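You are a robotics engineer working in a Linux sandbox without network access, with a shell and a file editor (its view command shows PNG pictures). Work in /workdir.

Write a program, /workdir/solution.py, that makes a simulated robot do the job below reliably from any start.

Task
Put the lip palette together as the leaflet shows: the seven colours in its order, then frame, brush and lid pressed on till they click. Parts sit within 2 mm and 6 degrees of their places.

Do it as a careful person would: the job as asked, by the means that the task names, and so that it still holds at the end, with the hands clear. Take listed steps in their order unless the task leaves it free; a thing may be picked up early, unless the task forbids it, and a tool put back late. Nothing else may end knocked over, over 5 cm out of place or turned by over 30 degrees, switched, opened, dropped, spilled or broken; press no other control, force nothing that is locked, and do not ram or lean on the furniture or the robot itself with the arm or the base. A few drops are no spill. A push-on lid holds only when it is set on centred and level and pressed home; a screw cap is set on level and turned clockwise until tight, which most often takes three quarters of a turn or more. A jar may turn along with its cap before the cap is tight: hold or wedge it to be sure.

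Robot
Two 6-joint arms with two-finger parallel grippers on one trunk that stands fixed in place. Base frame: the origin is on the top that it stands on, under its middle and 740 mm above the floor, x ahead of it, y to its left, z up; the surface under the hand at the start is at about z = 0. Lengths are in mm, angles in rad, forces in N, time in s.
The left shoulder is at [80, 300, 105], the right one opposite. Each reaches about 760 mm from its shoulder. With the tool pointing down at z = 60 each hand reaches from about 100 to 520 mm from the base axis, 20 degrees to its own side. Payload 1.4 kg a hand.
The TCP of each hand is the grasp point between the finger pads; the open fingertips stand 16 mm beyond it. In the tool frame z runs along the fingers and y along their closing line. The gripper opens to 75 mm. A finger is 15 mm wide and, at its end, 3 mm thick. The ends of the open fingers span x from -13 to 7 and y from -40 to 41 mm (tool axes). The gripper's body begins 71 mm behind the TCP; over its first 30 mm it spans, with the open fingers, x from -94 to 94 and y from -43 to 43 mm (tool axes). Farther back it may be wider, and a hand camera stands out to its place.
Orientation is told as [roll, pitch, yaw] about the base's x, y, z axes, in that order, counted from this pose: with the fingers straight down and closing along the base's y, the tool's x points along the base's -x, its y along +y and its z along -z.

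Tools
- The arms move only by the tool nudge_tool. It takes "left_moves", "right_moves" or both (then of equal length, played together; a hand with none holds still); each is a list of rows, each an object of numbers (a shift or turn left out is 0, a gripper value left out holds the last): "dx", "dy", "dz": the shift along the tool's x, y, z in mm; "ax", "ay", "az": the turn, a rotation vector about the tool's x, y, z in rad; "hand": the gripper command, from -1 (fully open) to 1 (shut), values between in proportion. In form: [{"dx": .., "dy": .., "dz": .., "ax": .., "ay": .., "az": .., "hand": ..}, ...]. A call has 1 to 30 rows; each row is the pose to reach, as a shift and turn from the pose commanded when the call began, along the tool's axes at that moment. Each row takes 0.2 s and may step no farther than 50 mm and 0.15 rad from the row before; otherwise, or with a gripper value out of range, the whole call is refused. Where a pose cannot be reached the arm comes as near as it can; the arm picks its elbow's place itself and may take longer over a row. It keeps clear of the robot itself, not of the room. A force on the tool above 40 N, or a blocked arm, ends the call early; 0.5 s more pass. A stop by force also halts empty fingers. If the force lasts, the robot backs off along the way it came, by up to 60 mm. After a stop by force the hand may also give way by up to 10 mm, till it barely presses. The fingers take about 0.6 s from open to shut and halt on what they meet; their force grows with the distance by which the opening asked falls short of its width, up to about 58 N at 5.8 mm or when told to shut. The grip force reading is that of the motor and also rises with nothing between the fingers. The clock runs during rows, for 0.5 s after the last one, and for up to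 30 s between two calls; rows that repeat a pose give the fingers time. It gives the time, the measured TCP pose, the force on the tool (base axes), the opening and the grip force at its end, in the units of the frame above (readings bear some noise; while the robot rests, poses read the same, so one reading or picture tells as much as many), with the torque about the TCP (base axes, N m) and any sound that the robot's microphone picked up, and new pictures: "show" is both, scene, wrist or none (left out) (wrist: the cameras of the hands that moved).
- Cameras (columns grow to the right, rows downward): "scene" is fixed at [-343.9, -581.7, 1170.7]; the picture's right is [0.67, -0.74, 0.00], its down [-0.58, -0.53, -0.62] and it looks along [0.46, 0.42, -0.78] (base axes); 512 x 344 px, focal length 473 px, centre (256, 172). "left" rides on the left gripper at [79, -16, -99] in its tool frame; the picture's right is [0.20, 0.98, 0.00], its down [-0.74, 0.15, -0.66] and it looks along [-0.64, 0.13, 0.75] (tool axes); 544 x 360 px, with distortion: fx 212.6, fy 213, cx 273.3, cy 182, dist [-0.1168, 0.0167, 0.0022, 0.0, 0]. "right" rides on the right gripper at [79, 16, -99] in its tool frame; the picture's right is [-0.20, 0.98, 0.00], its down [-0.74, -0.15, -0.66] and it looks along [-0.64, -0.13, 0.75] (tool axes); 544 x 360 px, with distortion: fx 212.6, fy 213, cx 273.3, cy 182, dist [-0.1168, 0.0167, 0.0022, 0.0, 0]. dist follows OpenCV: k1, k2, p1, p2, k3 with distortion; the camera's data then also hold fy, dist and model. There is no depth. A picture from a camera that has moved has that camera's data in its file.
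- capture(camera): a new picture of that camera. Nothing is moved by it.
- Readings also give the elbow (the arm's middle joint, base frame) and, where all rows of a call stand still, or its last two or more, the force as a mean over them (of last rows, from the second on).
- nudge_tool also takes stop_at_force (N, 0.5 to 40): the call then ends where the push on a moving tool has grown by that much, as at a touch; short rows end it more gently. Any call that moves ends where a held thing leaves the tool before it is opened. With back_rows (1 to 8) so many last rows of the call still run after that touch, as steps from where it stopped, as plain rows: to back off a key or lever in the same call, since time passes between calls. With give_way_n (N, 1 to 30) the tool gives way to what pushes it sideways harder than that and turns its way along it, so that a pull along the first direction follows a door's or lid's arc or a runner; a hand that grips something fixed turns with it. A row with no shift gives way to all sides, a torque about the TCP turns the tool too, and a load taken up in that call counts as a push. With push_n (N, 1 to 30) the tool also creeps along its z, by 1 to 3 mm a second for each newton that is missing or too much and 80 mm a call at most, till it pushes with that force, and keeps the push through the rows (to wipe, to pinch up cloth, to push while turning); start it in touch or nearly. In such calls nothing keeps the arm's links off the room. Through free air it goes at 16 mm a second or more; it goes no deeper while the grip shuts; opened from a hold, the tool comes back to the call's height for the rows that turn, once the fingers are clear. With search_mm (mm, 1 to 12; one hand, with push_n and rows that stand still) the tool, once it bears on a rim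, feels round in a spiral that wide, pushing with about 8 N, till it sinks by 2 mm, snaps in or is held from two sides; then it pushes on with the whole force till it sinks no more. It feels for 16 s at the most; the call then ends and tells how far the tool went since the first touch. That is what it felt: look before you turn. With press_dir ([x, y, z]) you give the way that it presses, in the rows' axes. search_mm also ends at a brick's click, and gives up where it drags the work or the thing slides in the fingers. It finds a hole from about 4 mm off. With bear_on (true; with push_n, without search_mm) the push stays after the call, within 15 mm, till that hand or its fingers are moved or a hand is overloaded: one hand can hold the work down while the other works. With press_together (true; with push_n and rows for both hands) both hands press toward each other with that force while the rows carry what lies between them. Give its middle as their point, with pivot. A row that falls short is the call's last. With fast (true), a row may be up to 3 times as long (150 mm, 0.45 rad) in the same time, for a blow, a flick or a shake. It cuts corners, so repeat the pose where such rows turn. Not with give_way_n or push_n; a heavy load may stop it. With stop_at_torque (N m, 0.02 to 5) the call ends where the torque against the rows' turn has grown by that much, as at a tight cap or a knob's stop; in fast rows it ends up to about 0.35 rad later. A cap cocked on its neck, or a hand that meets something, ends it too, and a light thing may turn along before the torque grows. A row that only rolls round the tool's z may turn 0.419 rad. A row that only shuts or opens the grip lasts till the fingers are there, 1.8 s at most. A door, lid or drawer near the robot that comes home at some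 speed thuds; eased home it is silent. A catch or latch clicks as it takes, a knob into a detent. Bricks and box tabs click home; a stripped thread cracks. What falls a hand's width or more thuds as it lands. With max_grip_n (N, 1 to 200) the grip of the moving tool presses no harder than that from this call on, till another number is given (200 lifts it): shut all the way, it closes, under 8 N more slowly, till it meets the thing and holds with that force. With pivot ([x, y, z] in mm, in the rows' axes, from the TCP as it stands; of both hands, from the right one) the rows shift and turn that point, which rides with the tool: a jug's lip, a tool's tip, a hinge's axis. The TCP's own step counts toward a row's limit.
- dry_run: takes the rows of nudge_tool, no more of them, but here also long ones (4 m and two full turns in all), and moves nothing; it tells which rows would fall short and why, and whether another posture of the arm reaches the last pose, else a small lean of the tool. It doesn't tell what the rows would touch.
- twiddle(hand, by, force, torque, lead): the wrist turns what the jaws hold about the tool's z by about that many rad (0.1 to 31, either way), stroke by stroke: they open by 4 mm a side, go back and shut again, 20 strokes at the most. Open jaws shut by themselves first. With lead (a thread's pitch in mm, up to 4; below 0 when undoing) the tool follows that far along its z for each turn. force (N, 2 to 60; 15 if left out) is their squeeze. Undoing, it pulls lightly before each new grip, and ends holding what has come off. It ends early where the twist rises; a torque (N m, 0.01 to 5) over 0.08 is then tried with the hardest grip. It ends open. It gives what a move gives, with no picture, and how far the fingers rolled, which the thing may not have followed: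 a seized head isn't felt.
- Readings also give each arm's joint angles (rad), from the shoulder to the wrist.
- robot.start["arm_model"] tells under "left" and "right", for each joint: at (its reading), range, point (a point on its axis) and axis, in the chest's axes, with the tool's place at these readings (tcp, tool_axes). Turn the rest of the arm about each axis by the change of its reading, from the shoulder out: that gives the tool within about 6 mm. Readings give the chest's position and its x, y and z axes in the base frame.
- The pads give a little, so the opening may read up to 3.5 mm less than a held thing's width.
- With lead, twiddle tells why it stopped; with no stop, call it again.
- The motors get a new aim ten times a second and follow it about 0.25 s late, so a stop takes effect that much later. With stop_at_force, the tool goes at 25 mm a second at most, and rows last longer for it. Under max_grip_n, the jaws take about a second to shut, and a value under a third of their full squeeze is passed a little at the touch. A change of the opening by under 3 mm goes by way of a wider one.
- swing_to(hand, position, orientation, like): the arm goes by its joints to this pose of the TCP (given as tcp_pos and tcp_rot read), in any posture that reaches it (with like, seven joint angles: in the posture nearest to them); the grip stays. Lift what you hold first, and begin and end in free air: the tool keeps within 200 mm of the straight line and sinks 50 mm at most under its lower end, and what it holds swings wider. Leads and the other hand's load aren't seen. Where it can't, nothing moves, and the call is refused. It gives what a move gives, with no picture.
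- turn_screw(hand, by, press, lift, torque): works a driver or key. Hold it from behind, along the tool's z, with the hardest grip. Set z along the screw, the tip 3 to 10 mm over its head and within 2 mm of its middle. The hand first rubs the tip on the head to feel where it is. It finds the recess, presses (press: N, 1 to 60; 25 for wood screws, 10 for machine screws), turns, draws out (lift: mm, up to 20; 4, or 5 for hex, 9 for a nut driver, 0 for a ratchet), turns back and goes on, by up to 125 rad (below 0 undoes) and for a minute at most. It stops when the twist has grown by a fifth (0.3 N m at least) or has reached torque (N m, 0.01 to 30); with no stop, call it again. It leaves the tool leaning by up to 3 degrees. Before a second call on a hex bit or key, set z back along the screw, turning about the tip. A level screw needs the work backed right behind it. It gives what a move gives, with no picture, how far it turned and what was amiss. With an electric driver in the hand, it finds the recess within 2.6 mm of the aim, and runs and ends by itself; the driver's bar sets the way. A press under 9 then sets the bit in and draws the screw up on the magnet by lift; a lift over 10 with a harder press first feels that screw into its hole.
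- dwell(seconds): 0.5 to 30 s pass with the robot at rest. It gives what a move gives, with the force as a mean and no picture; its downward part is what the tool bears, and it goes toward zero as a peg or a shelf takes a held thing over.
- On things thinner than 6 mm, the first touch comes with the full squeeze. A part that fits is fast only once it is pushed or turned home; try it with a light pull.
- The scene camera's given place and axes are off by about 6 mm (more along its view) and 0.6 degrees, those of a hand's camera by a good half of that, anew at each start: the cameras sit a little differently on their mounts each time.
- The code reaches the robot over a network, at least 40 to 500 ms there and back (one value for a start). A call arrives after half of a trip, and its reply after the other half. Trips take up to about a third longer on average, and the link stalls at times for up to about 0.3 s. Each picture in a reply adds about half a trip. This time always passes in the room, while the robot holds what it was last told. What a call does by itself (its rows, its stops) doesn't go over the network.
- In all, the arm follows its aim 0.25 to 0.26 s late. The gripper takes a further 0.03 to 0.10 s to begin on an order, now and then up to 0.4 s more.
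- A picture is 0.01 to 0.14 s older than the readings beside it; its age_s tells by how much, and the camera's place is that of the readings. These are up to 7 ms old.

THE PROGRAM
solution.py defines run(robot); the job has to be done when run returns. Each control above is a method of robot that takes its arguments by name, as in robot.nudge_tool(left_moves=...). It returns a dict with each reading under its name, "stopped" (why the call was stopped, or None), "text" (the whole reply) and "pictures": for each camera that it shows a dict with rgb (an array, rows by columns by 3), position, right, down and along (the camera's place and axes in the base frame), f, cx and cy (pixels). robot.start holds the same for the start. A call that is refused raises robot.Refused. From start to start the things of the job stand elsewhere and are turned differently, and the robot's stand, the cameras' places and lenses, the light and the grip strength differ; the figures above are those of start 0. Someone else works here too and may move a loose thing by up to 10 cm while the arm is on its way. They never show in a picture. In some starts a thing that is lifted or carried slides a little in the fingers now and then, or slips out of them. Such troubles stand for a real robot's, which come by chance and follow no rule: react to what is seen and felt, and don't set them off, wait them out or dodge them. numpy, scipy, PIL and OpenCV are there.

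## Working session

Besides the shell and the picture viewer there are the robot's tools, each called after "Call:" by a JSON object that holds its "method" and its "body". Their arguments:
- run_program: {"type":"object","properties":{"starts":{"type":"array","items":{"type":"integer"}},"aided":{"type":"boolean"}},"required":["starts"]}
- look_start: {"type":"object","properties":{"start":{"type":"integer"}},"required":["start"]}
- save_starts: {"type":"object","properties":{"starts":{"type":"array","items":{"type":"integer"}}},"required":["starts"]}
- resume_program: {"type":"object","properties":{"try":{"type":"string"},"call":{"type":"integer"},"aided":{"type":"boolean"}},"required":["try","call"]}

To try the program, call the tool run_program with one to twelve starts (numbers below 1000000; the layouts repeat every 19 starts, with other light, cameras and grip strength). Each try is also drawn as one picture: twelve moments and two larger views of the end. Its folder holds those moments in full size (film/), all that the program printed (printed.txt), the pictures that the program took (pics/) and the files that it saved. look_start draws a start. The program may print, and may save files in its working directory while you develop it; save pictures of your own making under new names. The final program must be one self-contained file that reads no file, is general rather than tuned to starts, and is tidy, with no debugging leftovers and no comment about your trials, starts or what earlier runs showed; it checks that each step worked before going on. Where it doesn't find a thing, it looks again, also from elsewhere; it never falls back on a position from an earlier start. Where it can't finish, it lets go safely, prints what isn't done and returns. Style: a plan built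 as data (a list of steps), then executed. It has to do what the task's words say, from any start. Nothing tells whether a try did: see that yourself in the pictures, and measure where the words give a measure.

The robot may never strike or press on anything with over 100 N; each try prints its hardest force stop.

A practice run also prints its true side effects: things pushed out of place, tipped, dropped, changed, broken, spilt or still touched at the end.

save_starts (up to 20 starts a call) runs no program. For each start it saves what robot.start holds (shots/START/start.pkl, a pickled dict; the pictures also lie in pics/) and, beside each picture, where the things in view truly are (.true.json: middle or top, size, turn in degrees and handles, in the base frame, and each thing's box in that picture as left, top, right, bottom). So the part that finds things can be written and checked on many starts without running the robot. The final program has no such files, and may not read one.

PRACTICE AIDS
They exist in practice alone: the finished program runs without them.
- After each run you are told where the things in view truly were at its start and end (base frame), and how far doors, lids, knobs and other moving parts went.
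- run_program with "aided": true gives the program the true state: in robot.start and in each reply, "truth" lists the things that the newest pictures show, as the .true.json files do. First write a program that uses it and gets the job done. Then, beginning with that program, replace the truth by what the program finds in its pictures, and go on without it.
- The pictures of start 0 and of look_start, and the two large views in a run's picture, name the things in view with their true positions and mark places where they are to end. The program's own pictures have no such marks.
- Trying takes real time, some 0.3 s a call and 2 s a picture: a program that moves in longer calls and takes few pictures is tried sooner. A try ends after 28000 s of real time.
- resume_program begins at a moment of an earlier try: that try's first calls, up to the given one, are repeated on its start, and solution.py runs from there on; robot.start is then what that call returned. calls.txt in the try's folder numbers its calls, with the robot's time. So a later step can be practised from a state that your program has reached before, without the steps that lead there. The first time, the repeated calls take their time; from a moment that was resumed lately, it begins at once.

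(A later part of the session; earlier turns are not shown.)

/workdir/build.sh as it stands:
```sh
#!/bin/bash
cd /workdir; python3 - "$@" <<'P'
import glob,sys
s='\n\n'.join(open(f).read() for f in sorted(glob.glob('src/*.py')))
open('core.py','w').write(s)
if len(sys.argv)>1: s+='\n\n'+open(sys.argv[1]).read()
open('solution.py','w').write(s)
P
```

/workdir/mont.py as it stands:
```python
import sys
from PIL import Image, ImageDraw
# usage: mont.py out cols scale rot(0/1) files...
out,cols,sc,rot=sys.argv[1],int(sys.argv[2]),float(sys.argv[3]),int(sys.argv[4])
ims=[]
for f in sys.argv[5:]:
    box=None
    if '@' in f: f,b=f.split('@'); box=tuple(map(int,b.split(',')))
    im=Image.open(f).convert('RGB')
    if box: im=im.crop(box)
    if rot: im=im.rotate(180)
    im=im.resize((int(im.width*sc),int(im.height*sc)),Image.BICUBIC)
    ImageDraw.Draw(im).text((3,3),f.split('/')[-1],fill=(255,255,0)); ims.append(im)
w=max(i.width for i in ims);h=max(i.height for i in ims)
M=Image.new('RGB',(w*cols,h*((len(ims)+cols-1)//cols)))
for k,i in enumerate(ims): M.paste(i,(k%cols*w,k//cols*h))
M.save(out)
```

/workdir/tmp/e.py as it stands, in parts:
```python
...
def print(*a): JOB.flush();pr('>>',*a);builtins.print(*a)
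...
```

```bash
cd /workdir && cat dbg.py mk.sh && cat src/60_rig.py
```

```text
# development wrapper: logs calls, fits and (aided) truth; never feeds truth to the program
import pickle,time,traceback
def tilt_of(frame): return np.arccos(np.clip(frame[2, 2], -1, 1))
def wrap(angle, period=2 * np.pi): return (angle + period / 2) % period - period / 2
np.set_printoptions(precision=1,suppress=True,linewidth=220)
TN={'palette case':'case','palette frame':'frame','lip brush':'brush','clear palette lid':'lid','cover tray':'first tray','refill tray':'second tray','palette leaflet':'leaflet',**{c+' colour pan':c for c in COLOURS}}
def tposes(tr):
    T={TN[t['name']]:flat(*t['centre'][:2],t['centre'][2] if 'brush' in t['name'] else t['foot_top_z'][0],np.radians(t['yaw'])) for t in tr if t['name'] in TN}
    return T
OUT=open('out.txt','w')
import builtins
def pr(*a): builtins.print(*a,file=OUT,flush=True)
COUNT_DRY=True;FAULTS={}
class Spy:
    def __init__(s,r,n=0): s.r=r;s.start=r.start;s.Refused=r.Refused;s.log=[r.start]+[{}]*n;s.truth={};s.fresh=set();s.take(r.start)
    def take(s,r):
        s.fresh=set()
        for t in r.get('truth',[]):
            if t['name'] in TN: s.truth[TN[t['name']]]=t;s.fresh.add(TN[t['name']])
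    def __getattr__(s,n):
        def f(**k):
            r=getattr(s.r,n)(**k)
            if n=='dry_run': s.log.append(dict(call=(n,k),text=r['text'])) if COUNT_DRY else 0;return r
            s.log.append(dict(r,call=(n,k)));s.take(r);return r
        return f
class DEyes(Eyes):
    def kind(s,t): return t.name=='case' and (t.shape.height==28 or set(s.job.filled))
    def take(s,a,p):
        v=super().take(a,p);v.i=len(s.job.robot.log)-1;v.rec=s.job.robot.log[-1].setdefault('fits',[]) if v.i else [];s.job.robot.log[-1]['toolcam']=s.world.expect(v,s.world.tool(a,a.joints))[0];return v
    def fit(s,v,t,*k):
        guess=s.world.expect(v,s.world.place(t))[0];g,m=super().fit(v,t,*k)
        if g and g.count>=14 and (not k or m>=25):
            if not k: v.rec.append((t.name,s.kind(t),g.pose,guess,m<25))
            if m>=25 or t.name==s.job.focus or t.name=='case': s.job.fits.append('%s%s:%.2f/%d%s%s'%('~' if k else '' if m<25 else '!',t.name[:3],g.quality,g.count,'/m%.0f'%m if 8<m<1e9 else '','/c%.0f'%off_colour(v,t,g) if off_colour(v,t,g)>8 else ''))
        return g,m
    def follow_held(s,v,t):
        old=t.pose;super().follow_held(v,t);d=step_between(old,t.pose)
        if np.linalg.norm(d[:3])>.8 or np.linalg.norm(d[3:])>.02: s.job.fits.append('SLID%s'%np.r_[d[:3],np.degrees(d[3:])])
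    def adopt(s,t,g):
        old=s.world.where(t)[:3,3] if t.pose is not None else None
        super().adopt(t,g);g.view.rec.append((t.name,s.kind(t),g.fit.pose,g.fit.pose,True));pr('   ADOPT',t.name,'v',g.view.i,'q%.2f n%d m%.0f'%(g.fit.quality,g.fit.count,g.fit.merit),old,'->',s.world.where(t)[:3,3],np.degrees(yaw_of(s.world.where(t))).round(),s.job.robot.truth.get(t.name,{}).get('centre'),s.job.robot.truth.get(t.name,{}).get('yaw'))
class DJob(Job):
    def __init__(s,r):
        super().__init__(r);s.eyes=DEyes(s.world);s.eyes.job=s;s.fits=[];s.focus=None;s.pending=None
    def flush(s):
        if s.pending: pr(s.pending,*s.fits,s.cmp());s.pending=None;s.fits=[]
    def cmp(s):
        raw=s.robot.truth;T=tposes(raw.values());W=s.world;n=s.focus
        if n not in T or 'case' not in T: return ''
        o='| T'+('' if n in s.robot.fresh else '?')+' %s %d t%d'%(T[n][:3,3].astype(int),raw[n]['yaw'],raw[n]['tilt']);t=W.things[n]
        c=inverse(T['case'])@T[n];near=np.linalg.norm(c[:2,3])<130
        if near: o+=' inC %s z%s'%(c[:2,3],raw[n]['foot_top_z'])
        if t.pose is not None:
            e=W.where(t)
            if near and s.case.pose is not None: ec=inverse(W.where(s.case))@e;o+=' dC %s %.1f'%(ec[:3,3]-c[:3,3],np.degrees(wrap(yaw_of(ec)-yaw_of(c),np.pi)))
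            else: o+=' d %s %.1f'%(e[:3,3]-T[n][:3,3],np.degrees(wrap(yaw_of(e)-yaw_of(T[n]),np.pi)))
        return o
    def note(s,a,r):
        super().note(a,r);n,k=s.robot.log[-1]['call']
        s.pending=' '.join(map(str,[len(s.robot.log)-1,a.name[0],n[:2]+('P' if r.get('pictures') else ''),s.tool(a)[:3,3],'Fz%.0f'%a.force[2],'w%.0f'%a.width,'STOP '+r['stopped'][:110] if r['stopped'] else '',*[l[:150] for l in r['text'].split('\n') if not l.startswith(('left_','right_','time','chest','stopped')) and 'joints allow' not in l and l]]))
    def play(s,a,path,*b,**k):
        s.flush();t=s.held(a);w=FAULTS.get(t.name) if t else None
        if w is not None and len(path)>6 and a.opening==0 and np.abs(path[-1]-a.aim).max()>(.25 if w<1 else .01) and (w<1 or np.linalg.norm((s.world.where(t)-s.world.where(s.case))[:2,3])<110):
            del FAULTS[t.name];n=max(2,int((len(path)-6)*min(w,1)));super().play(a,path[:n][:30]);s.flush();pr('   FAULT',t.name,w)
            a.opening=min(75,a.width+9);super().play(a,[a.aim]*3);s.flush();a.opening=0;super().play(a,[a.aim]*2);a.aim,a.astray=a.joints,True;raise Trouble('injected slip')
        return super().play(a,path,*b,**k)
    def align(s,*a,**k): s.flush();return super().align(*a,**k)
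    def fetch(s,t,seats): s.flush();s.focus=t.name;return super().fetch(t,seats)
    def pick(s,t,a,g): s.flush();pr('   PICK',t.name,a.name,'lean %.2f'%(np.pi-tilt_of(g.tool)),'o %.1f'%g.opening,'at',g.tool[:3,3]);return super().pick(t,a,g)
    def allows(s,a,t,*k):
        r=super().allows(a,t,*k)
        if body_distance(s.world,t)<=NEAR_BODY: s.flush();pr('   ALLOWS',a.name,t[:3,3],'lean %.2f'%(np.pi-tilt_of(t)),k,r)
        return r
    def set_down(s,t,p): s.flush();pr('   SETDOWN',p[:3,3]);return super().set_down(t,p)
    def over_seat(s,t,seat): r=super().over_seat(t,seat);s.fits.append('OVER%.1f'%r);return r
    def check_pans(s): s.flush();s.focus='all';return super().check_pans()
    def state(s):
        W=s.world
        return dict(start=s.robot.start,n=len(s.robot.log)-1,cov=W.covariance.copy(),order=s.order,filled=s.filled,framed=s.case.shape.height==28,last={t.name:p for t,p in s.last_seen.items()},things={t.name:(t.pose,t.parent and t.parent.name) for t in W.known()},**{a.name:(a.aim,a.opening,a.astray,a.parked,W.errors[a].copy(),W.joints[a]) for a in s.arms})
    @classmethod
    def load(cls,robot,d):
        sp=Spy(robot,d['n']);sp.start=sp.log[0]=d['start'];s=cls(sp);W=s.world;W.covariance=d['cov'];par={None:None,**{a.name:a for a in s.arms},**W.things};s.order=d['order'];s.eyes.calibrated=set(s.arms)
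        s.last_seen={W.things[n]:p for n,p in d['last'].items()}
        s.fill(d.get('filled',set()))
        if d['framed']: s.case.shape=framed_case_shape(dict(enumerate(s.order)))
        for a in s.arms: a.aim,a.opening,a.astray,a.parked,W.errors[a],W.joints[a]=d[a.name];a.note(robot.start)
        for n,(p,q) in d['things'].items(): W.things[n].pose=p;W.things[n].parent=par[q]
        return s
import builtins
def print(*a): JOB.flush();pr('>>',*a);builtins.print(*a)
def run(robot):
    global JOB
    first=0
    if RESUME: first=RESUME[1];job=DJob.load(robot,pickle.load(open('/workdir/runs/%s/states.pkl'%RESUME[0],'rb'))[first])
    else: job=DJob(Spy(robot))
    if INJECT:
        rng=np.random.default_rng(int(abs(robot.start['left_tcp_pos'][2]*1000+robot.start['right_tcp_pos'][0]*10)))
        FAULTS.update({n:float(rng.choice([.3,.5,.7,.9,1,1])) for n in [*rng.choice(list(COLOURS),3,False),*rng.choice(['frame','brush','lid'],2,False)]});pr('FAULTS',FAULTS)
    JOB=job;S={};t0=time.time()
    try:
        for i,step in enumerate(PLAN):
            if i<first or i in SKIP: continue
            job.flush();S[i]=job.state();pr('== step',i,step,'after call',len(job.robot.log)-1,'t%.0f'%(time.time()-t0),job.order if i==2 else '')
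            if not carry_out(job,*step): job.give_up();print('Not done:',step);break
        else: print('The palette is put together.')
    except Exception: pr(traceback.format_exc());raise
    finally:
        job.flush();pr('end t%.0f'%(time.time()-t0));pickle.dump(S,open('states.pkl','wb'))
        for r in job.robot.log:
            for p in r.get('pictures',{}).values(): p['rgb']=np.asarray(p['rgb'],np.uint8)
        pickle.dump(job.robot.log,open('log.pkl','wb'))
#!/bin/bash
# mk.sh ["('run',step)"] ["skip set"] -> debug build
cd /workdir; (cat dbg.py; echo "RESUME=${1:-None};SKIP=${2:-()};INJECT=${INJECT:-0}") > tmp/e.py; ./build.sh tmp/e.py
# ---------------------------------------------------------------- moving and looking

# A fading shake of the joints, in senses that hardly move the tool, lets them settle despite friction.
SHAKE = np.array([1, 1, -1.2, 1, 1, 1]) / 1000
PARK = (210, 590, 130, 1.57, 0)


class Trouble(Exception):
    """Something did not go as planned; the step has to look and plan again."""


class Unreachable(Trouble):
    """The arm has no way to a pose, and has not moved."""


def require(condition, complaint, kind=Trouble):
    if not condition:
        raise kind(complaint)


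def shaken(path):
    sizes = [11] * len(path) + [12, 10, 8, 6, 0]
    return [joints + SHAKE * size * (-1) ** i
            for i, (joints, size) in enumerate(zip(path + path[-1:] * 5, sizes))]


def joint_line(start, end):
    return list(np.linspace(start, end, 2 + int(np.abs(end - start).max() / 0.06))[1:])


def mirrored(arm, x, y, z, yaw, pitch):
    return tool_pose(x, arm.side * y, z, arm.side * yaw, pitch)


def carried(tool):
    """Where the tool goes to lift a part from that pose."""
    return backed(raised(tool, 8), 18)


class Rig:
    """Moves the arms through the world as it is known, and keeps that knowledge up to date."""

    def __init__(self, robot):
        self.robot = robot
        self.arms = [Arm(robot.start, name) for name in ("left", "right")]
        self.world = World(self.arms)
        self.eyes = Eyes(self.world)

    def tool(self, arm):
        return self.world.tool(arm, arm.joints)[0]

    def held(self, arm):
        return next((thing for thing in self.world.known() if thing.parent is arm), None)

    def note(self, arm, reply):
        arm.note(reply)
        self.world.moved(arm, arm.joints)

    def play(self, arm, path, picture=False, **options):
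        """Runs through the joint rows; if asked, gives the View from where they end."""
        if len(path) > 30:
            self.play(arm, path[:30], **options)
            return self.play(arm, path[30:], picture, **options)
        options[arm.name + "_moves"] = arm.rows(path)
        reply = self.robot.nudge_tool(**options, show="wrist" if picture else "none")
        self.note(arm, reply)
        arm.aim = path[-1]
        if reply["stopped"] or "short by" in reply["text"] or np.abs(arm.joints - arm.aim).max() > 0.2:
            arm.aim, arm.astray = arm.joints, True
            raise Trouble(f"the {arm.name} arm did not get there: {reply['stopped'] or 'out of reach'}")
        return self.eyes.take(arm, reply["pictures"][arm.name]) if picture else None

    def align(self, arm):
        """Makes the commanded pose known again, by commanding it outright."""
        frame = arm.forward(arm.aim)[0]
        angles = Rotation.from_matrix(frame[:3, :3] @ TOOL_DOWN).as_euler("xyz")
        with suppress(self.robot.Refused):
            self.note(arm, self.robot.swing_to(
                hand=arm.name, position=frame[:3, 3].tolist(), orientation=angles.tolist(),
                like=np.insert(arm.aim, 2, 0).tolist()))
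            arm.astray = False

    def reachable(self, arm, target):
        """Joint angles for the target, with the tool leaning outward as far as it has to."""
        axis = np.cross(unit(np.r_[target[:2, 3] - arm.points[0, :2], 0]), (0, 0, 1))
        for lean in np.arange(0, 0.5, 0.02):
            leaning = pose(turn(lean * axis) @ target[:3, :3], target[:3, 3])
            joints = self.world.joints_for(arm, leaning)
            if arm.slack(joints) > 0.02:
                return joints
        raise Unreachable(f"the {arm.name} arm cannot reach {target[:3, 3].round()}")

    def allows(self, arm, tool, spare=8):
        """Whether the robot's own body leaves the arm room to work at that tool pose, and some to spare."""
        if body_distance(self.world, tool) > NEAR_BODY:
            return True
        self.make_room(arm)
        tools = [outward(self.world, frame, -spare) for frame in (backed(tool, 45), tool, carried(tool))]
        with suppress(Unreachable, self.robot.Refused):
            lead = np.linspace(arm.aim, self.reachable(arm, outside(self.world, tools[0])), 12)
            path = [*lead, *(self.reachable(arm, frame) for frame in tools)]
            answer = self.robot.dry_run(**{arm.name + "_moves": arm.rows(path)})["text"]
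            return all(int(row) <= len(lead) for row in re.findall(r"\d+", answer.split("(")[0]))
        return False

    def line(self, arm, target, stride=20):
        start = self.world.tool(arm, arm.aim)[0]
        step = step_between(start, target)
        count = 1 + int(max(np.linalg.norm(step[:3]) / stride, np.linalg.norm(step[3:]) / 0.08))
        return [self.reachable(arm, shifted(start, step * (i + 1) / count)) for i in range(count)]

    def move(self, arm, target, picture=False, stride=10):
        """Goes straight to the target and settles there."""
        return self.play(arm, shaken(self.line(arm, target, stride)), picture)

    def grip(self, arm, opening, **options):
        arm.opening = opening
        self.play(arm, [arm.aim] * (4 if opening else 8), **options)

    def travel(self, arm, target, picture=False):
        """Lifts, crosses the table as low as is safe, and comes down to the target."""
        self.make_room(arm)
        return self.cross(arm, target, picture)

    def make_room(self, arm):
        for other in self.arms:
            if other is not arm and not other.parked:
                self.park(other)

    def park(self, arm):
        self.cross(arm, mirrored(arm, *PARK))
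        arm.parked = True

    def way(self, arm, target):
        """The joint rows from over the tool's place to the target that keep best clear; None if none does."""
        thing, start = self.held(arm), self.world.tool(arm, arm.aim)[0]
        points = hand_points(arm, arm.width if thing else 75)
        points = np.r_[points, apply(thing.pose, foot_points(thing.shape))] if thing else points

        def lifted(frame, height):
            return raised(frame, max(0, height - apply(frame, points)[:, 2].min()))

        best, widest, ends = None, -2, (start, outside(self.world, start), outside(self.world, target), target)
        for height, radius in product((30, 42, 60, 90), (None, 320, 250)):
            with suppress(Unreachable):
                stops = [self.reachable(arm, lifted(frame, height)) for frame in ends]
                if radius:
                    middle = self.world.tool(arm, np.mean(stops[1:3], 0))[0]
                    middle[:2, 3] = arm.points[0, :2] + radius * unit(middle[:2, 3] - arm.points[0, :2])
                    stops.insert(2, self.reachable(arm, lifted(middle, height)))
                path = stops[:1] + sum(map(joint_line, stops, stops[1:]), [])
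                frames = np.array([self.world.tool(arm, joints)[0] for joints in path])
                gap = clearances(self.world, frames, points, (arm,)).min()
                if gap > widest:
                    best, widest = path + joint_line(path[-1], self.reachable(arm, target)), gap
            if widest >= 9:
                break
        return best

    def cross(self, arm, target, picture=False):
        path = self.way(arm, target)
        require(path, f"the {arm.name} arm has no free way to {target[:3, 3].round()}", Unreachable)
        rise, arm.parked = self.line(arm, self.world.tool(arm, path[0])[0]), False
        if arm.astray:
            self.play(arm, rise)
            self.align(arm)
            rise = []
        return self.play(arm, rise + path[1:-1] + shaken(path[-1:]), picture)
```

```bash
cd /workdir && P=runs/041_start156/pics; python3 mont.py tmp/a.png 2 2.2 1 $P/173_left.png@130,30,420,330 $P/183_left.png@130,30,420,330 $P/194_left.png@60,30,350,330 $P/202_left.png@130,30,420,330 && ./mk.sh && echo built
```

```text
built
```

View /workdir/tmp/a.png

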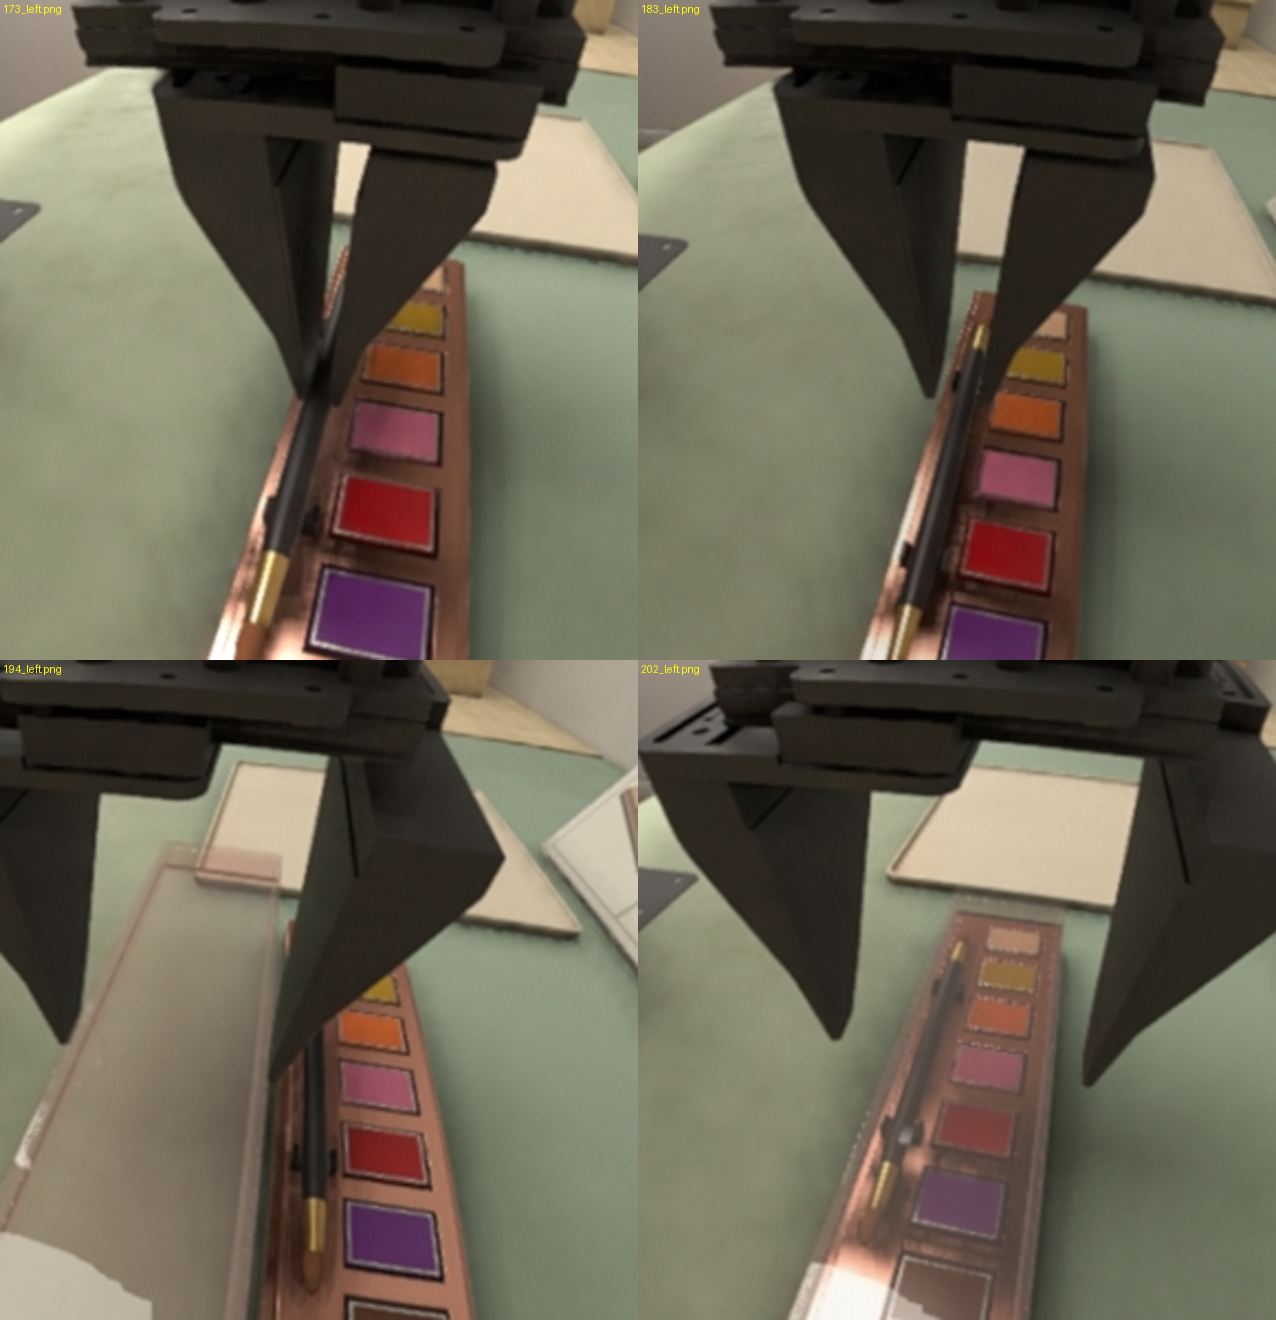

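```bash
cd /workdir && cat > solution.py <<'E'
def run(robot):
    print(robot.start.get("heard"), robot.start.get("left_wrist_force"), robot.start.get("left_width"), robot.start.get("left_tcp_pos"))
    r = robot.capture(camera="left")
    for t in r.get("truth", []):
        if any(k in t["name"] for k in ("brush", "frame", "lid", "case")):
            print({k: v for k, v in t.items() if k not in ("box",)})
E
```

```text
(no output)
```

Call:
{"method": "resume_program", "body": {"try": "041_start156", "call": 147, "aided": true}}

```text
start 156: the program ran to its end; ended at 497 s after 1 calls; force stops 0; side effects: none; picture: runs/042_start156/film.png
truly, at the start (base frame, mm): palette case middle [315.0, 270.0, 5.0], turned -90.0 degrees; beige colour pan middle [395.0, 492.0, 12.0], turned 169.0 degrees; gold colour pan middle [159.0, 465.0, 7.0], turned 146.0 degrees; orange colour pan middle [189.0, 391.0, 7.0], turned 144.0 degrees; pink colour pan middle [392.0, 304.0, 7.0], turned 167.0 degrees; red colour pan middle [377.0, 377.0, 7.0], turned -22.0 degrees; purple colour pan middle [213.0, 679.0, 7.0], turned -54.0 degrees; brown colour pan middle [168.0, 334.0, 7.0], turned 172.0 degrees; palette frame middle [169.0, 152.0, 10.0], turned 41.0 degrees; lip brush middle [386.0, 13.0, 19.0], turned -76.0 degrees; clear palette lid middle [314.0, -4.0, 13.0], turned -76.0 degrees; refill tray middle [345.0, 535.0, 5.0], turned -90.0 degrees; cover tray middle [300.0, -7.0, 10.0], turned -76.0 degrees
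truly, at the end (base frame, mm): palette case middle [315.0, 270.0, 5.0], turned -90.0 degrees; beige colour pan middle [320.0, 351.0, 12.0], turned 90.0 degrees; gold colour pan middle [321.0, 324.0, 12.0], turned -90.0 degrees; orange colour pan middle [320.0, 297.0, 12.0], turned -90.0 degrees; pink colour pan middle [320.0, 270.0, 12.0], turned 90.0 degrees; red colour pan middle [320.0, 243.0, 12.0], turned 90.0 degrees; purple colour pan middle [320.0, 216.0, 12.0], turned 90.0 degrees; brown colour pan middle [321.0, 189.0, 12.0], turned -90.0 degrees; palette frame middle [315.0, 270.0, 15.0], turned -90.0 degrees; lip brush middle [297.0, 270.0, 24.0], turned 90.0 degrees; clear palette lid middle [314.0, -4.0, 13.0], turned -76.0 degrees; refill tray middle [345.0, 535.0, 5.0], turned -90.0 degrees; palette leaflet middle [586.0, 336.0, 133.0], turned -89.0 degrees; cover tray middle [300.0, -7.0, 10.0], turned -76.0 degrees
None [0.3, 0.2, 0.6] 13.0 [300.3, 270.9, 72.5]
{'name': 'palette case', 'centre': [315.0, 270.0, 5.0], 'size': [204.0, 58.0, 9.0], 'yaw': -90.0, 'tilt': 0, 'foot_top_z': [0.0, 9.0]}
{'name': 'palette frame', 'centre': [315.0, 270.0, 15.0], 'size': [204.0, 58.0, 20.0], 'yaw': -90.0, 'tilt': 0, 'foot_top_z': [5.0, 25.0]}
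{'name': 'lip brush', 'centre': [297.0, 270.0, 24.0], 'size': [150.0, 8.0, 8.0], 'yaw': 90.0, 'tilt': 11, 'foot_top_z': [19.0, 29.0]}
{'name': 'clear palette lid', 'centre': [314.0, -4.0, 13.0], 'size': [204.0, 58.0, 17.0], 'yaw': -76.0, 'tilt': 0, 'foot_top_z': [5.0, 22.0]}
```

```bash
cd /workdir && for d in runs/037_* runs/039_* runs/040_*; do echo -n "$d: "; awk '/step 11/{f=1} /step 12/{f=0} f' $d/out.txt | tail -1 | grep -o "| T.*" | cut -c1-100; done; awk '/step 11/{f=1} f' runs/040_start141/out.txt | cut -c1-200 | tail -52
```

```text
runs/037_start105: | T [167  22  24] -90 t11 inC [  0. -18.] z[19.0, 29.0]
runs/037_start108: | T [ 223 -100   24] -4 t11 inC [  0.6 -18. ] z[19.0, 29.0]
runs/037_start111: | T [317 181  24] -66 t11 inC [ -0.5 -18.4] z[19.0, 29.0]
runs/037_start112: | T [302 278  24] 92 t36 inC [  0.4 -18. ] z[18.0, 30.0]
runs/037_start113: | T [ 218 -105   24] 167 t10 inC [ -0.1 -17.5] z[19.0, 29.0]
runs/037_start114: | T [192 -58  24] -76 t11 inC [ -0.2 -17.5] z[19.0, 29.0]
runs/037_start115: | T [373 -21  24] -104 t12 inC [ -0.5 -18.7] z[19.0, 29.0]
runs/037_start116: | T [375  20  24] 1 t11 inC [ -0.3 -18. ] z[19.0, 29.0]
runs/037_start117: | T [297 170  24] -90 t6 inC [  0. -18.] z[19.0, 28.0]
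runs/037_start118: | T [297 270  24] 90 t11 inC [  0. -18.] z[19.0, 29.0]
runs/037_start119: | T [372 -16  24] -117 t11 inC [  0.1 -17.9] z[19.0, 29.0]
runs/037_start37: | T [ 218 -105   24] 167 t11 inC [ -0.1 -17.5] z[19.0, 29.0]
runs/039_start123: runs/039_start125: | T [261 -59  24] -112 t11 inC [ -0.1 -18.4] z[19.0, 29.0]
runs/039_start132: | T [ 218 -105   24] 166 t11 inC [ -0.1 -17.5] z[19.0, 29.0]
runs/039_start133: | T [192 -58  24] -76 t11 inC [ -0.2 -17.5] z[19.0, 29.0]
runs/039_start134: | T [373 -21  24] -104 t11 inC [ -0.5 -18.7] z[19.0, 29.0]
runs/039_start135: | T [375  20  24] 1 t11 inC [ -0.3 -18. ] z[19.0, 29.0]
runs/039_start136: | T [296 170  24] -90 t11 inC [  0. -18.] z[19.0, 29.0]
runs/039_start137: | T [297 270  24] 90 t31 inC [  0. -18.] z[18.0, 29.0]
runs/040_start123: | T [171  -9  24] 160 t11 inC [  0.2 -18. ] z[19.0, 29.0]
runs/040_start125: | T [261 -59  24] -112 t11 inC [ -0.1 -18.4] z[19.0, 29.0]
runs/040_start138: | T [372 -16  24] -117 t33 inC [  0.1 -17.9] z[18.0, 30.0]
runs/040_start139: | T [ 336 -113   24] -84 t11 inC [  0.1 -18.1] z[19.0, 29.0]
runs/040_start140: | T [ 229 -174   24] -167 t11 inC [ -0.2 -18.4] z[19.0, 29.0]
runs/040_start141: | T [161  12  24] -137 t11 inC [ -0.1 -17.7] z[19.0, 29.0]
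runs/040_start142: | T [171  -9  24] 160 t11 inC [  0.2 -18. ] z[19.0, 29.0]
runs/040_start143: | T [167  22  24] -90 t11 inC [  0. -18.] z[19.0, 29.0]
runs/040_start144: | T [261 -59  24] -112 t11 inC [ -0.1 -18.4] z[19.0, 29.0]
runs/040_start145: | T [334 -31  24] 171 t11 inC [ -0.3 -17.3] z[19.0, 29.0]
runs/040_start146: | T [ 223 -100   24] -5 t11 inC [  0.6 -18. ] z[19.0, 29.0]
runs/040_start147: | T [362  16  24] 166 t11 inC [  0.2 -17.5] z[19.0, 29.0]
157 r nuP [ 434.1 -283.4   56.7] Fz0 w7  bru:0.79/34 !lid:0.30/63 !lea:0.23/16 | T [ 435 -285   45] -89 t13 d [-1.3  0.6 -0. ] -0.1
   ALLOWS right [162.3  13.8  36.3] lean 0.00 (0,) True
159 r nu [231.9   2.9  62.5] Fz-1 w7  | T [232   0  52] -133 t12 inC [-43.8  39.5] z[46.0, 57.0] dC [ 0.2 -1.6 -1.6] -0.5
160 r nuP [161.7  14.2  63. ] Fz0 w7  bru:0.56/34 cas:0.60/124 | T [161  11  52] -137 t12 inC [  0.6 -17. ] z[47.0, 57.0] dC [-0.7 -0.7 -0.6] -0.1
161 r nuP [161.7  13.5  46.9] Fz0 w7  bru:0.55/34 cas:0.66/111 | T [160  11  35] -136 t12 inC [  1.3 -17.6] z[31.0, 40.0] dC [-0.4 -0.5 -0.2] -0.7
162 r nuP [160.7  13.   45.7] Fz1 w7  bru:0.54/34 | T [161  11  34] -137 t12 inC [  0.6 -17. ] z[29.0, 39.0] dC [ 0.8 -1.1 -0.5] 0.1
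163 r nu [161.5  13.4  39.9] Fz1 w7  | T [161  11  28] -137 t12 inC [  0.6 -17. ] z[23.0, 33.0] dC [-0.  -0.9 -0.4] -0.1
164 r nu [161.7  13.1  40. ] Fz0 w22  | T [161  11  24] -136 t11 inC [  0.6 -17. ] z[19.0, 28.0] dC [ 0.  -0.5  3.7] -1.2
165 r nu [162.3  13.1  49.7] Fz0 w22  | T [161  11  24] -136 t11 inC [  0.6 -17. ] z[19.0, 28.0] dC [-0.5 -0.2 13.4] -0.9
166 r nu [161.9  13.8  50.4] Fz-1 w0  | T [161  11  24] -136 t11 inC [  0.6 -17. ] z[19.0, 28.0] dC [-0.7 -0.9 14.1] -1.0
167 r nu [161.9  13.4  44.1] Fz1 w0  heard: snap | T [161  12  24] -136 t11 inC [ -0.1 -17.7] z[19.0, 29.0]
168 r nu [161.3  13.2  44.2] Fz1 w0  | T [161  12  24] -137 t11 inC [ -0.1 -17.7] z[19.0, 29.0]
169 r nu [161.3  13.2  44.3] Fz0 w13  | T [161  12  24] -137 t11 inC [ -0.1 -17.7] z[19.0, 29.0]
170 r nuP [160.9  12.6  72.1] Fz-0 w13  | T [161  12  24] -137 t11 inC [ -0.1 -17.7] z[19.0, 29.0]
== step 12 ('press_on', 'lid') after call 170 t1566 
   ALLOWS right [157.8 -14.7  34.8] lean 0.00 (8,) True
   PICK lid right lean 0.00 o 73.0 at [-21.2   0.   19.5]
172 r nu [ 360.7 -256.4   71.4] Fz0 w75  | T [ 390 -295    5] -89 t0 d [-30.3   9.6   0. ] -0.3
   ADOPT lid v 173 q0.67 n83 m30 [ 359.8 -285.3    5. ] -> [ 389.8 -294.6    4.9] 91.0 [390.0, -295.0, 13.0] -89.0
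173 r nuP [ 360.5 -306.8   69. ] Fz-0 w75  !lea:0.21/14 !lid:0.23/88 | T [ 390 -295    5] -89 t0 d [-0.2  0.4 -0.1] -0.5
>> press_on: the lid has been moved
   ALLOWS right [157.8 -14.7  34.8] lean 0.00 (8,) True
   PICK lid right lean 0.00 o 73.0 at [-21.2   0.   19.5]
175 r nuP [ 390.4 -316.1   69.5] Fz1 w75  lid:0.64/88 | T [ 390 -295    5] -89 t0 d [-0.5  0.2 -0.1] -0.3
176 r nuP [ 389.8 -316.6   42.3] Fz0 w75  lid:0.56/88 | T [ 390 -295    5] -89 t0 d [-0.5  0.2 -0. ] -0.3
177 r nu [ 389.6 -316.8   33.9] Fz5 w75  | T [ 390 -295    5] -89 t0 d [-0.5  0.2 -0. ] -0.3
>> press_on: the fingers did not get down round the lid
178 r nu [ 388.6 -317.1   66.6] Fz-1 w75  | T [ 390 -295    5] -89 t0 d [-0.5  0.2 -0. ] -0.3
   ALLOWS right [157.8 -14.7  34.8] lean 0.00 (8,) True
   PICK lid right lean 0.00 o 73.0 at [21.2 -0.  19.5]
180 r nu [ 346.7 -290.4   69.5] Fz-1 w75  | T [ 390 -295    5] -89 t0 d [-0.5  0.2 -0. ] -0.3
181 r nuP [ 389.6 -272.9   69.6] Fz-0 w75  lid:0.71/85 | T [ 390 -295    5] -89 t0 d [-0.2  0.7 -0.1] -0.3
182 r nuP [ 389.1 -273.3   42.3] Fz-0 w75  lid:0.74/87 | T [ 390 -295    5] -89 t0 d [-0.2  0.8 -0.1] -0.3
183 r nu [ 389.3 -273.1   24.2] Fz-0 w75  | T [ 390 -295    5] -89 t0 d [-0.2  0.8 -0.1] -0.3
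184 r nu [ 389.2 -273.2   24.2] Fz0 w58  | T [ 390 -295    5] -89 t0 d [-0.5  0.8 -0.1] -0.2
185 r nuP [ 387.5 -273.6   48.8] Fz-0 w58  lid:0.79/61 | T [ 389 -295   29] -89 t1 d [-1.2  0.7  0.2] -0.1
   ALLOWS right [158.2 -14.4  34.9] lean 0.01 (0,) True
187 r nuP [203.  -64.3  59.9] Fz-1 w58  lid:0.78/61 cas:0.63/116 | T [218 -52  41] 43 t0 inC [ 1.9 68. ] z[41.0, 59.0] dC [0.2 0.3 0.5] -0.1
188 r nuP [203.6 -63.6  53.7] Fz-0 w58  lid:0.81/60 cas:0.67/110 | T [220 -51  34] 43 t1 inC [-0.3 68.6] z[34.0, 51.0] dC [0.9 0.  0.5] 0.1
189 r nuP [156.7 -14.   51.7] Fz-0 w58  lid:0.71/65 | T [173  -1  32] 43 t1 inC [0. 0.] z[32.0, 49.0] dC [ 1.1  0.6 -0.3] -0.1
190 r nu [156.6 -13.5  35.8] Fz3 w58  | T [173  -1  16] 43 t0 inC [0. 0.] z[16.0, 34.0] dC [ 0.7 -0.1 -0. ] 0.1
191 r nu [156.7 -13.7  35. ] Fz4 w58  | T [173  -1  15] 43 t1 inC [0. 0.] z[15.0, 34.0] dC [0.8 0.2 0.2] 0.0
192 r nu [156.5 -13.7  34.4] Fz8 w58  | T [173  -1  15] 43 t1 inC [0. 0.] z[15.0, 34.0] dC [ 0.9  0.  -0.3] 0.0
193 r nu [157.9 -13.6  33.4] Fz10 w58  heard: snap | T [173  -1  15] 43 t0 inC [0. 0.] z[15.0, 32.0]
194 r nu [158.5 -14.   34.4] Fz1 w58  | T [173  -1  15] 43 t0 inC [0. 0.] z[15.0, 32.0]
195 r nu [157.9 -13.8  34.3] Fz-0 w71  | T [173  -1  15] 43 t0 inC [0. 0.] z[15.0, 32.0]
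196 r nuP [158.2 -13.9  61.3] Fz1 w71  | T [173  -1  15] 43 t0 inC [0. 0.] z[15.0, 32.0]
== step 13 ('withdraw',) after call 196 t1721 
197 r nu [ 366.  -429.9  107.6] Fz-3 w75  | T [173  -1  15] 43 t0 inC [0. 0.] z[15.0, 32.0]
198 r nu [ 209.9 -590.7  128.9] Fz2 w75  | T [173  -1  15] 43 t0 inC [0. 0.] z[15.0, 32.0]
>> The palette is put together.
end t1730
```

Call:
{"method": "resume_program", "body": {"try": "041_start156", "call": 161, "aided": true}}

```text
start 156: the program ran to its end; ended at 541 s after 1 calls; force stops 0; side effects: pa lid is still touched; picture: runs/043_start156/film.png
truly, at the start (base frame, mm): palette case middle [315.0, 270.0, 5.0], turned -90.0 degrees; beige colour pan middle [395.0, 492.0, 12.0], turned 169.0 degrees; gold colour pan middle [159.0, 465.0, 7.0], turned 146.0 degrees; orange colour pan middle [189.0, 391.0, 7.0], turned 144.0 degrees; pink colour pan middle [392.0, 304.0, 7.0], turned 167.0 degrees; red colour pan middle [377.0, 377.0, 7.0], turned -22.0 degrees; purple colour pan middle [213.0, 679.0, 7.0], turned -54.0 degrees; brown colour pan middle [168.0, 334.0, 7.0], turned 172.0 degrees; palette frame middle [169.0, 152.0, 10.0], turned 41.0 degrees; lip brush middle [386.0, 13.0, 19.0], turned -76.0 degrees; clear palette lid middle [314.0, -4.0, 13.0], turned -76.0 degrees; refill tray middle [345.0, 535.0, 5.0], turned -90.0 degrees; cover tray middle [300.0, -7.0, 10.0], turned -76.0 degrees
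truly, at the end (base frame, mm): palette case middle [315.0, 270.0, 5.0], turned -90.0 degrees; beige colour pan middle [321.0, 351.0, 12.0], turned 90.0 degrees; gold colour pan middle [321.0, 324.0, 12.0], turned -90.0 degrees; orange colour pan middle [321.0, 297.0, 12.0], turned -90.0 degrees; pink colour pan middle [321.0, 270.0, 12.0], turned 90.0 degrees; red colour pan middle [320.0, 243.0, 12.0], turned 90.0 degrees; purple colour pan middle [320.0, 216.0, 12.0], turned 90.0 degrees; brown colour pan middle [321.0, 189.0, 12.0], turned -90.0 degrees; palette frame middle [315.0, 270.0, 15.0], turned -90.0 degrees; lip brush middle [297.0, 270.0, 24.0], turned 90.0 degrees; clear palette lid middle [314.0, 267.0, 29.0], turned 91.0 degrees; cover tray middle [300.0, -7.0, 10.0], turned -76.0 degrees; palette leaflet middle [586.0, 336.0, 133.0], turned -89.0 degrees; refill tray middle [345.0, 535.0, 5.0], turned -90.0 degrees
None [-2.0, 1.6, 2.5] 58.0 [315.5, 243.3, 37.8]
{'name': 'palette case', 'centre': [315.0, 270.0, 5.0], 'size': [204.0, 58.0, 9.0], 'yaw': -90.0, 'tilt': 0, 'foot_top_z': [0.0, 9.0]}
{'name': 'palette frame', 'centre': [315.0, 270.0, 15.0], 'size': [204.0, 58.0, 20.0], 'yaw': -90.0, 'tilt': 0, 'foot_top_z': [5.0, 25.0]}
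{'name': 'lip brush', 'centre': [297.0, 270.0, 24.0], 'size': [150.0, 8.0, 8.0], 'yaw': 90.0, 'tilt': 11, 'foot_top_z': [19.0, 29.0]}
{'name': 'clear palette lid', 'centre': [314.0, 267.0, 29.0], 'size': [204.0, 58.0, 17.0], 'yaw': 91.0, 'tilt': 3, 'foot_top_z': [15.0, 43.0]}
```

Call:
{"method": "resume_program", "body": {"try": "041_start156", "call": 157, "aided": true}}

```text
start 156: the program ran to its end; ended at 530 s after 1 calls; force stops 0; side effects: pa lid is still touched; picture: runs/044_start156/film.png
truly, at the start (base frame, mm): palette case middle [315.0, 270.0, 5.0], turned -90.0 degrees; beige colour pan middle [395.0, 492.0, 12.0], turned 169.0 degrees; gold colour pan middle [159.0, 465.0, 7.0], turned 146.0 degrees; orange colour pan middle [189.0, 391.0, 7.0], turned 144.0 degrees; pink colour pan middle [392.0, 304.0, 7.0], turned 167.0 degrees; red colour pan middle [377.0, 377.0, 7.0], turned -22.0 degrees; purple colour pan middle [213.0, 679.0, 7.0], turned -54.0 degrees; brown colour pan middle [168.0, 334.0, 7.0], turned 172.0 degrees; palette frame middle [169.0, 152.0, 10.0], turned 41.0 degrees; lip brush middle [386.0, 13.0, 19.0], turned -76.0 degrees; clear palette lid middle [314.0, -4.0, 13.0], turned -76.0 degrees; refill tray middle [345.0, 535.0, 5.0], turned -90.0 degrees; cover tray middle [300.0, -7.0, 10.0], turned -76.0 degrees
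truly, at the end (base frame, mm): palette case middle [315.0, 270.0, 5.0], turned -90.0 degrees; gold colour pan middle [321.0, 324.0, 12.0], turned -90.0 degrees; orange colour pan middle [320.0, 297.0, 12.0], turned -90.0 degrees; pink colour pan middle [320.0, 270.0, 12.0], turned 90.0 degrees; red colour pan middle [320.0, 243.0, 12.0], turned 90.0 degrees; purple colour pan middle [320.0, 216.0, 12.0], turned 90.0 degrees; brown colour pan middle [321.0, 189.0, 12.0], turned -90.0 degrees; palette frame middle [315.0, 270.0, 15.0], turned -90.0 degrees; lip brush middle [297.0, 270.0, 24.0], turned 90.0 degrees; clear palette lid middle [248.0, 269.0, 57.0], turned 91.0 degrees; cover tray middle [300.0, -7.0, 10.0], turned -76.0 degrees; refill tray middle [345.0, 535.0, 5.0], turned -90.0 degrees; palette leaflet middle [586.0, 336.0, 133.0], turned -89.0 degrees
None [0.6, -0.2, 0.3] 58.0 [249.3, 245.1, 65.3]
{'name': 'palette case', 'centre': [315.0, 270.0, 5.0], 'size': [204.0, 58.0, 9.0], 'yaw': -90.0, 'tilt': 0, 'foot_top_z': [0.0, 9.0]}
{'name': 'palette frame', 'centre': [315.0, 270.0, 15.0], 'size': [204.0, 58.0, 20.0], 'yaw': -90.0, 'tilt': 0, 'foot_top_z': [5.0, 25.0]}
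{'name': 'lip brush', 'centre': [297.0, 270.0, 24.0], 'size': [150.0, 8.0, 8.0], 'yaw': 90.0, 'tilt': 11, 'foot_top_z': [19.0, 29.0]}
{'name': 'clear palette lid', 'centre': [248.0, 269.0, 57.0], 'size': [204.0, 58.0, 17.0], 'yaw': 91.0, 'tilt': 7, 'foot_top_z': [37.0, 78.0]}
```

Call:
{"method": "resume_program", "body": {"try": "041_start156", "call": 159, "aided": true}}

```text
start 156: the program ran to its end; ended at 537 s after 1 calls; force stops 0; side effects: pa lid is still touched; picture: runs/045_start156/film.png
truly, at the start (base frame, mm): palette case middle [315.0, 270.0, 5.0], turned -90.0 degrees; beige colour pan middle [395.0, 492.0, 12.0], turned 169.0 degrees; gold colour pan middle [159.0, 465.0, 7.0], turned 146.0 degrees; orange colour pan middle [189.0, 391.0, 7.0], turned 144.0 degrees; pink colour pan middle [392.0, 304.0, 7.0], turned 167.0 degrees; red colour pan middle [377.0, 377.0, 7.0], turned -22.0 degrees; purple colour pan middle [213.0, 679.0, 7.0], turned -54.0 degrees; brown colour pan middle [168.0, 334.0, 7.0], turned 172.0 degrees; palette frame middle [169.0, 152.0, 10.0], turned 41.0 degrees; lip brush middle [386.0, 13.0, 19.0], turned -76.0 degrees; clear palette lid middle [314.0, -4.0, 13.0], turned -76.0 degrees; refill tray middle [345.0, 535.0, 5.0], turned -90.0 degrees; cover tray middle [300.0, -7.0, 10.0], turned -76.0 degrees
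truly, at the end (base frame, mm): palette case middle [315.0, 270.0, 5.0], turned -90.0 degrees; beige colour pan middle [320.0, 351.0, 12.0], turned 90.0 degrees; gold colour pan middle [321.0, 324.0, 12.0], turned -90.0 degrees; orange colour pan middle [320.0, 297.0, 12.0], turned -90.0 degrees; pink colour pan middle [320.0, 270.0, 12.0], turned 90.0 degrees; red colour pan middle [320.0, 243.0, 12.0], turned 90.0 degrees; purple colour pan middle [320.0, 216.0, 12.0], turned 90.0 degrees; brown colour pan middle [321.0, 189.0, 12.0], turned -90.0 degrees; palette frame middle [315.0, 270.0, 15.0], turned -90.0 degrees; lip brush middle [297.0, 270.0, 24.0], turned 90.0 degrees; clear palette lid middle [313.0, 269.0, 35.0], turned 91.0 degrees; cover tray middle [300.0, -7.0, 10.0], turned -76.0 degrees; palette leaflet middle [586.0, 336.0, 133.0], turned -89.0 degrees; refill tray middle [345.0, 535.0, 5.0], turned -90.0 degrees
None [0.2, 0.1, -0.3] 58.0 [314.5, 245.1, 42.9]
{'name': 'palette case', 'centre': [315.0, 270.0, 5.0], 'size': [204.0, 58.0, 9.0], 'yaw': -90.0, 'tilt': 0, 'foot_top_z': [0.0, 9.0]}
{'name': 'palette frame', 'centre': [315.0, 270.0, 15.0], 'size': [204.0, 58.0, 20.0], 'yaw': -90.0, 'tilt': 0, 'foot_top_z': [5.0, 25.0]}
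{'name': 'lip brush', 'centre': [297.0, 270.0, 24.0], 'size': [150.0, 8.0, 8.0], 'yaw': 90.0, 'tilt': 11, 'foot_top_z': [19.0, 29.0]}
{'name': 'clear palette lid', 'centre': [313.0, 269.0, 35.0], 'size': [204.0, 58.0, 17.0], 'yaw': 91.0, 'tilt': 6, 'foot_top_z': [15.0, 55.0]}
```

Call:
{"method": "resume_program", "body": {"try": "041_start156", "call": 160, "aided": true}}

```text
start 156: the program ran to its end; ended at 539 s after 1 calls; force stops 0; side effects: pa lid is still touched; picture: runs/046_start156/film.png
truly, at the start (base frame, mm): palette case middle [315.0, 270.0, 5.0], turned -90.0 degrees; beige colour pan middle [395.0, 492.0, 12.0], turned 169.0 degrees; gold colour pan middle [159.0, 465.0, 7.0], turned 146.0 degrees; orange colour pan middle [189.0, 391.0, 7.0], turned 144.0 degrees; pink colour pan middle [392.0, 304.0, 7.0], turned 167.0 degrees; red colour pan middle [377.0, 377.0, 7.0], turned -22.0 degrees; purple colour pan middle [213.0, 679.0, 7.0], turned -54.0 degrees; brown colour pan middle [168.0, 334.0, 7.0], turned 172.0 degrees; palette frame middle [169.0, 152.0, 10.0], turned 41.0 degrees; lip brush middle [386.0, 13.0, 19.0], turned -76.0 degrees; clear palette lid middle [314.0, -4.0, 13.0], turned -76.0 degrees; refill tray middle [345.0, 535.0, 5.0], turned -90.0 degrees; cover tray middle [300.0, -7.0, 10.0], turned -76.0 degrees
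truly, at the end (base frame, mm): palette case middle [315.0, 270.0, 5.0], turned -90.0 degrees; beige colour pan middle [320.0, 351.0, 12.0], turned 90.0 degrees; gold colour pan middle [321.0, 324.0, 12.0], turned -90.0 degrees; orange colour pan middle [320.0, 297.0, 12.0], turned -90.0 degrees; pink colour pan middle [321.0, 270.0, 12.0], turned 90.0 degrees; red colour pan middle [320.0, 243.0, 12.0], turned 90.0 degrees; purple colour pan middle [320.0, 216.0, 12.0], turned 90.0 degrees; brown colour pan middle [321.0, 189.0, 12.0], turned -90.0 degrees; palette frame middle [315.0, 270.0, 15.0], turned -90.0 degrees; lip brush middle [297.0, 270.0, 24.0], turned 90.0 degrees; clear palette lid middle [314.0, 268.0, 34.0], turned 91.0 degrees; cover tray middle [300.0, -7.0, 10.0], turned -76.0 degrees; palette leaflet middle [586.0, 336.0, 133.0], turned -89.0 degrees; refill tray middle [345.0, 535.0, 5.0], turned -90.0 degrees
None [0.1, -0.1, 1.8] 58.0 [315.4, 244.8, 41.7]
{'name': 'palette case', 'centre': [315.0, 270.0, 5.0], 'size': [204.0, 58.0, 9.0], 'yaw': -90.0, 'tilt': 0, 'foot_top_z': [0.0, 9.0]}
{'name': 'palette frame', 'centre': [315.0, 270.0, 15.0], 'size': [204.0, 58.0, 20.0], 'yaw': -90.0, 'tilt': 0, 'foot_top_z': [5.0, 25.0]}
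{'name': 'lip brush', 'centre': [297.0, 270.0, 24.0], 'size': [150.0, 8.0, 8.0], 'yaw': 90.0, 'tilt': 11, 'foot_top_z': [19.0, 29.0]}
{'name': 'clear palette lid', 'centre': [314.0, 268.0, 34.0], 'size': [204.0, 58.0, 17.0], 'yaw': 91.0, 'tilt': 6, 'foot_top_z': [15.0, 53.0]}
```

Call:
{"method": "resume_program", "body": {"try": "041_start156", "call": 162, "aided": true}}

```text
start 156: the program ran to its end; ended at 543 s after 1 calls; force stops 0; side effects: pa lid is still touched; picture: runs/047_start156/film.png
truly, at the start (base frame, mm): palette case middle [315.0, 270.0, 5.0], turned -90.0 degrees; beige colour pan middle [395.0, 492.0, 12.0], turned 169.0 degrees; gold colour pan middle [159.0, 465.0, 7.0], turned 146.0 degrees; orange colour pan middle [189.0, 391.0, 7.0], turned 144.0 degrees; pink colour pan middle [392.0, 304.0, 7.0], turned 167.0 degrees; red colour pan middle [377.0, 377.0, 7.0], turned -22.0 degrees; purple colour pan middle [213.0, 679.0, 7.0], turned -54.0 degrees; brown colour pan middle [168.0, 334.0, 7.0], turned 172.0 degrees; palette frame middle [169.0, 152.0, 10.0], turned 41.0 degrees; lip brush middle [386.0, 13.0, 19.0], turned -76.0 degrees; clear palette lid middle [314.0, -4.0, 13.0], turned -76.0 degrees; refill tray middle [345.0, 535.0, 5.0], turned -90.0 degrees; cover tray middle [300.0, -7.0, 10.0], turned -76.0 degrees
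truly, at the end (base frame, mm): palette case middle [315.0, 270.0, 5.0], turned -90.0 degrees; beige colour pan middle [321.0, 351.0, 12.0], turned 90.0 degrees; gold colour pan middle [321.0, 324.0, 12.0], turned -90.0 degrees; orange colour pan middle [321.0, 297.0, 12.0], turned -90.0 degrees; pink colour pan middle [321.0, 270.0, 12.0], turned 90.0 degrees; red colour pan middle [320.0, 243.0, 12.0], turned 90.0 degrees; purple colour pan middle [320.0, 216.0, 12.0], turned 90.0 degrees; brown colour pan middle [321.0, 189.0, 12.0], turned -90.0 degrees; palette frame middle [315.0, 270.0, 15.0], turned -90.0 degrees; lip brush middle [297.0, 270.0, 24.0], turned 90.0 degrees; clear palette lid middle [314.0, 268.0, 34.0], turned 90.0 degrees; cover tray middle [300.0, -7.0, 10.0], turned -76.0 degrees; palette leaflet middle [586.0, 336.0, 133.0], turned -89.0 degrees; refill tray middle [345.0, 535.0, 5.0], turned -90.0 degrees
None [0.4, -0.2, 0.0] 58.0 [315.4, 244.9, 42.9]
{'name': 'palette case', 'centre': [315.0, 270.0, 5.0], 'size': [204.0, 58.0, 9.0], 'yaw': -90.0, 'tilt': 0, 'foot_top_z': [0.0, 9.0]}
{'name': 'palette frame', 'centre': [315.0, 270.0, 15.0], 'size': [204.0, 58.0, 20.0], 'yaw': -90.0, 'tilt': 0, 'foot_top_z': [5.0, 25.0]}
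{'name': 'lip brush', 'centre': [297.0, 270.0, 24.0], 'size': [150.0, 8.0, 8.0], 'yaw': 90.0, 'tilt': 11, 'foot_top_z': [19.0, 29.0]}
{'name': 'clear palette lid', 'centre': [314.0, 268.0, 34.0], 'size': [204.0, 58.0, 17.0], 'yaw': 90.0, 'tilt': 4, 'foot_top_z': [19.0, 50.0]}
```

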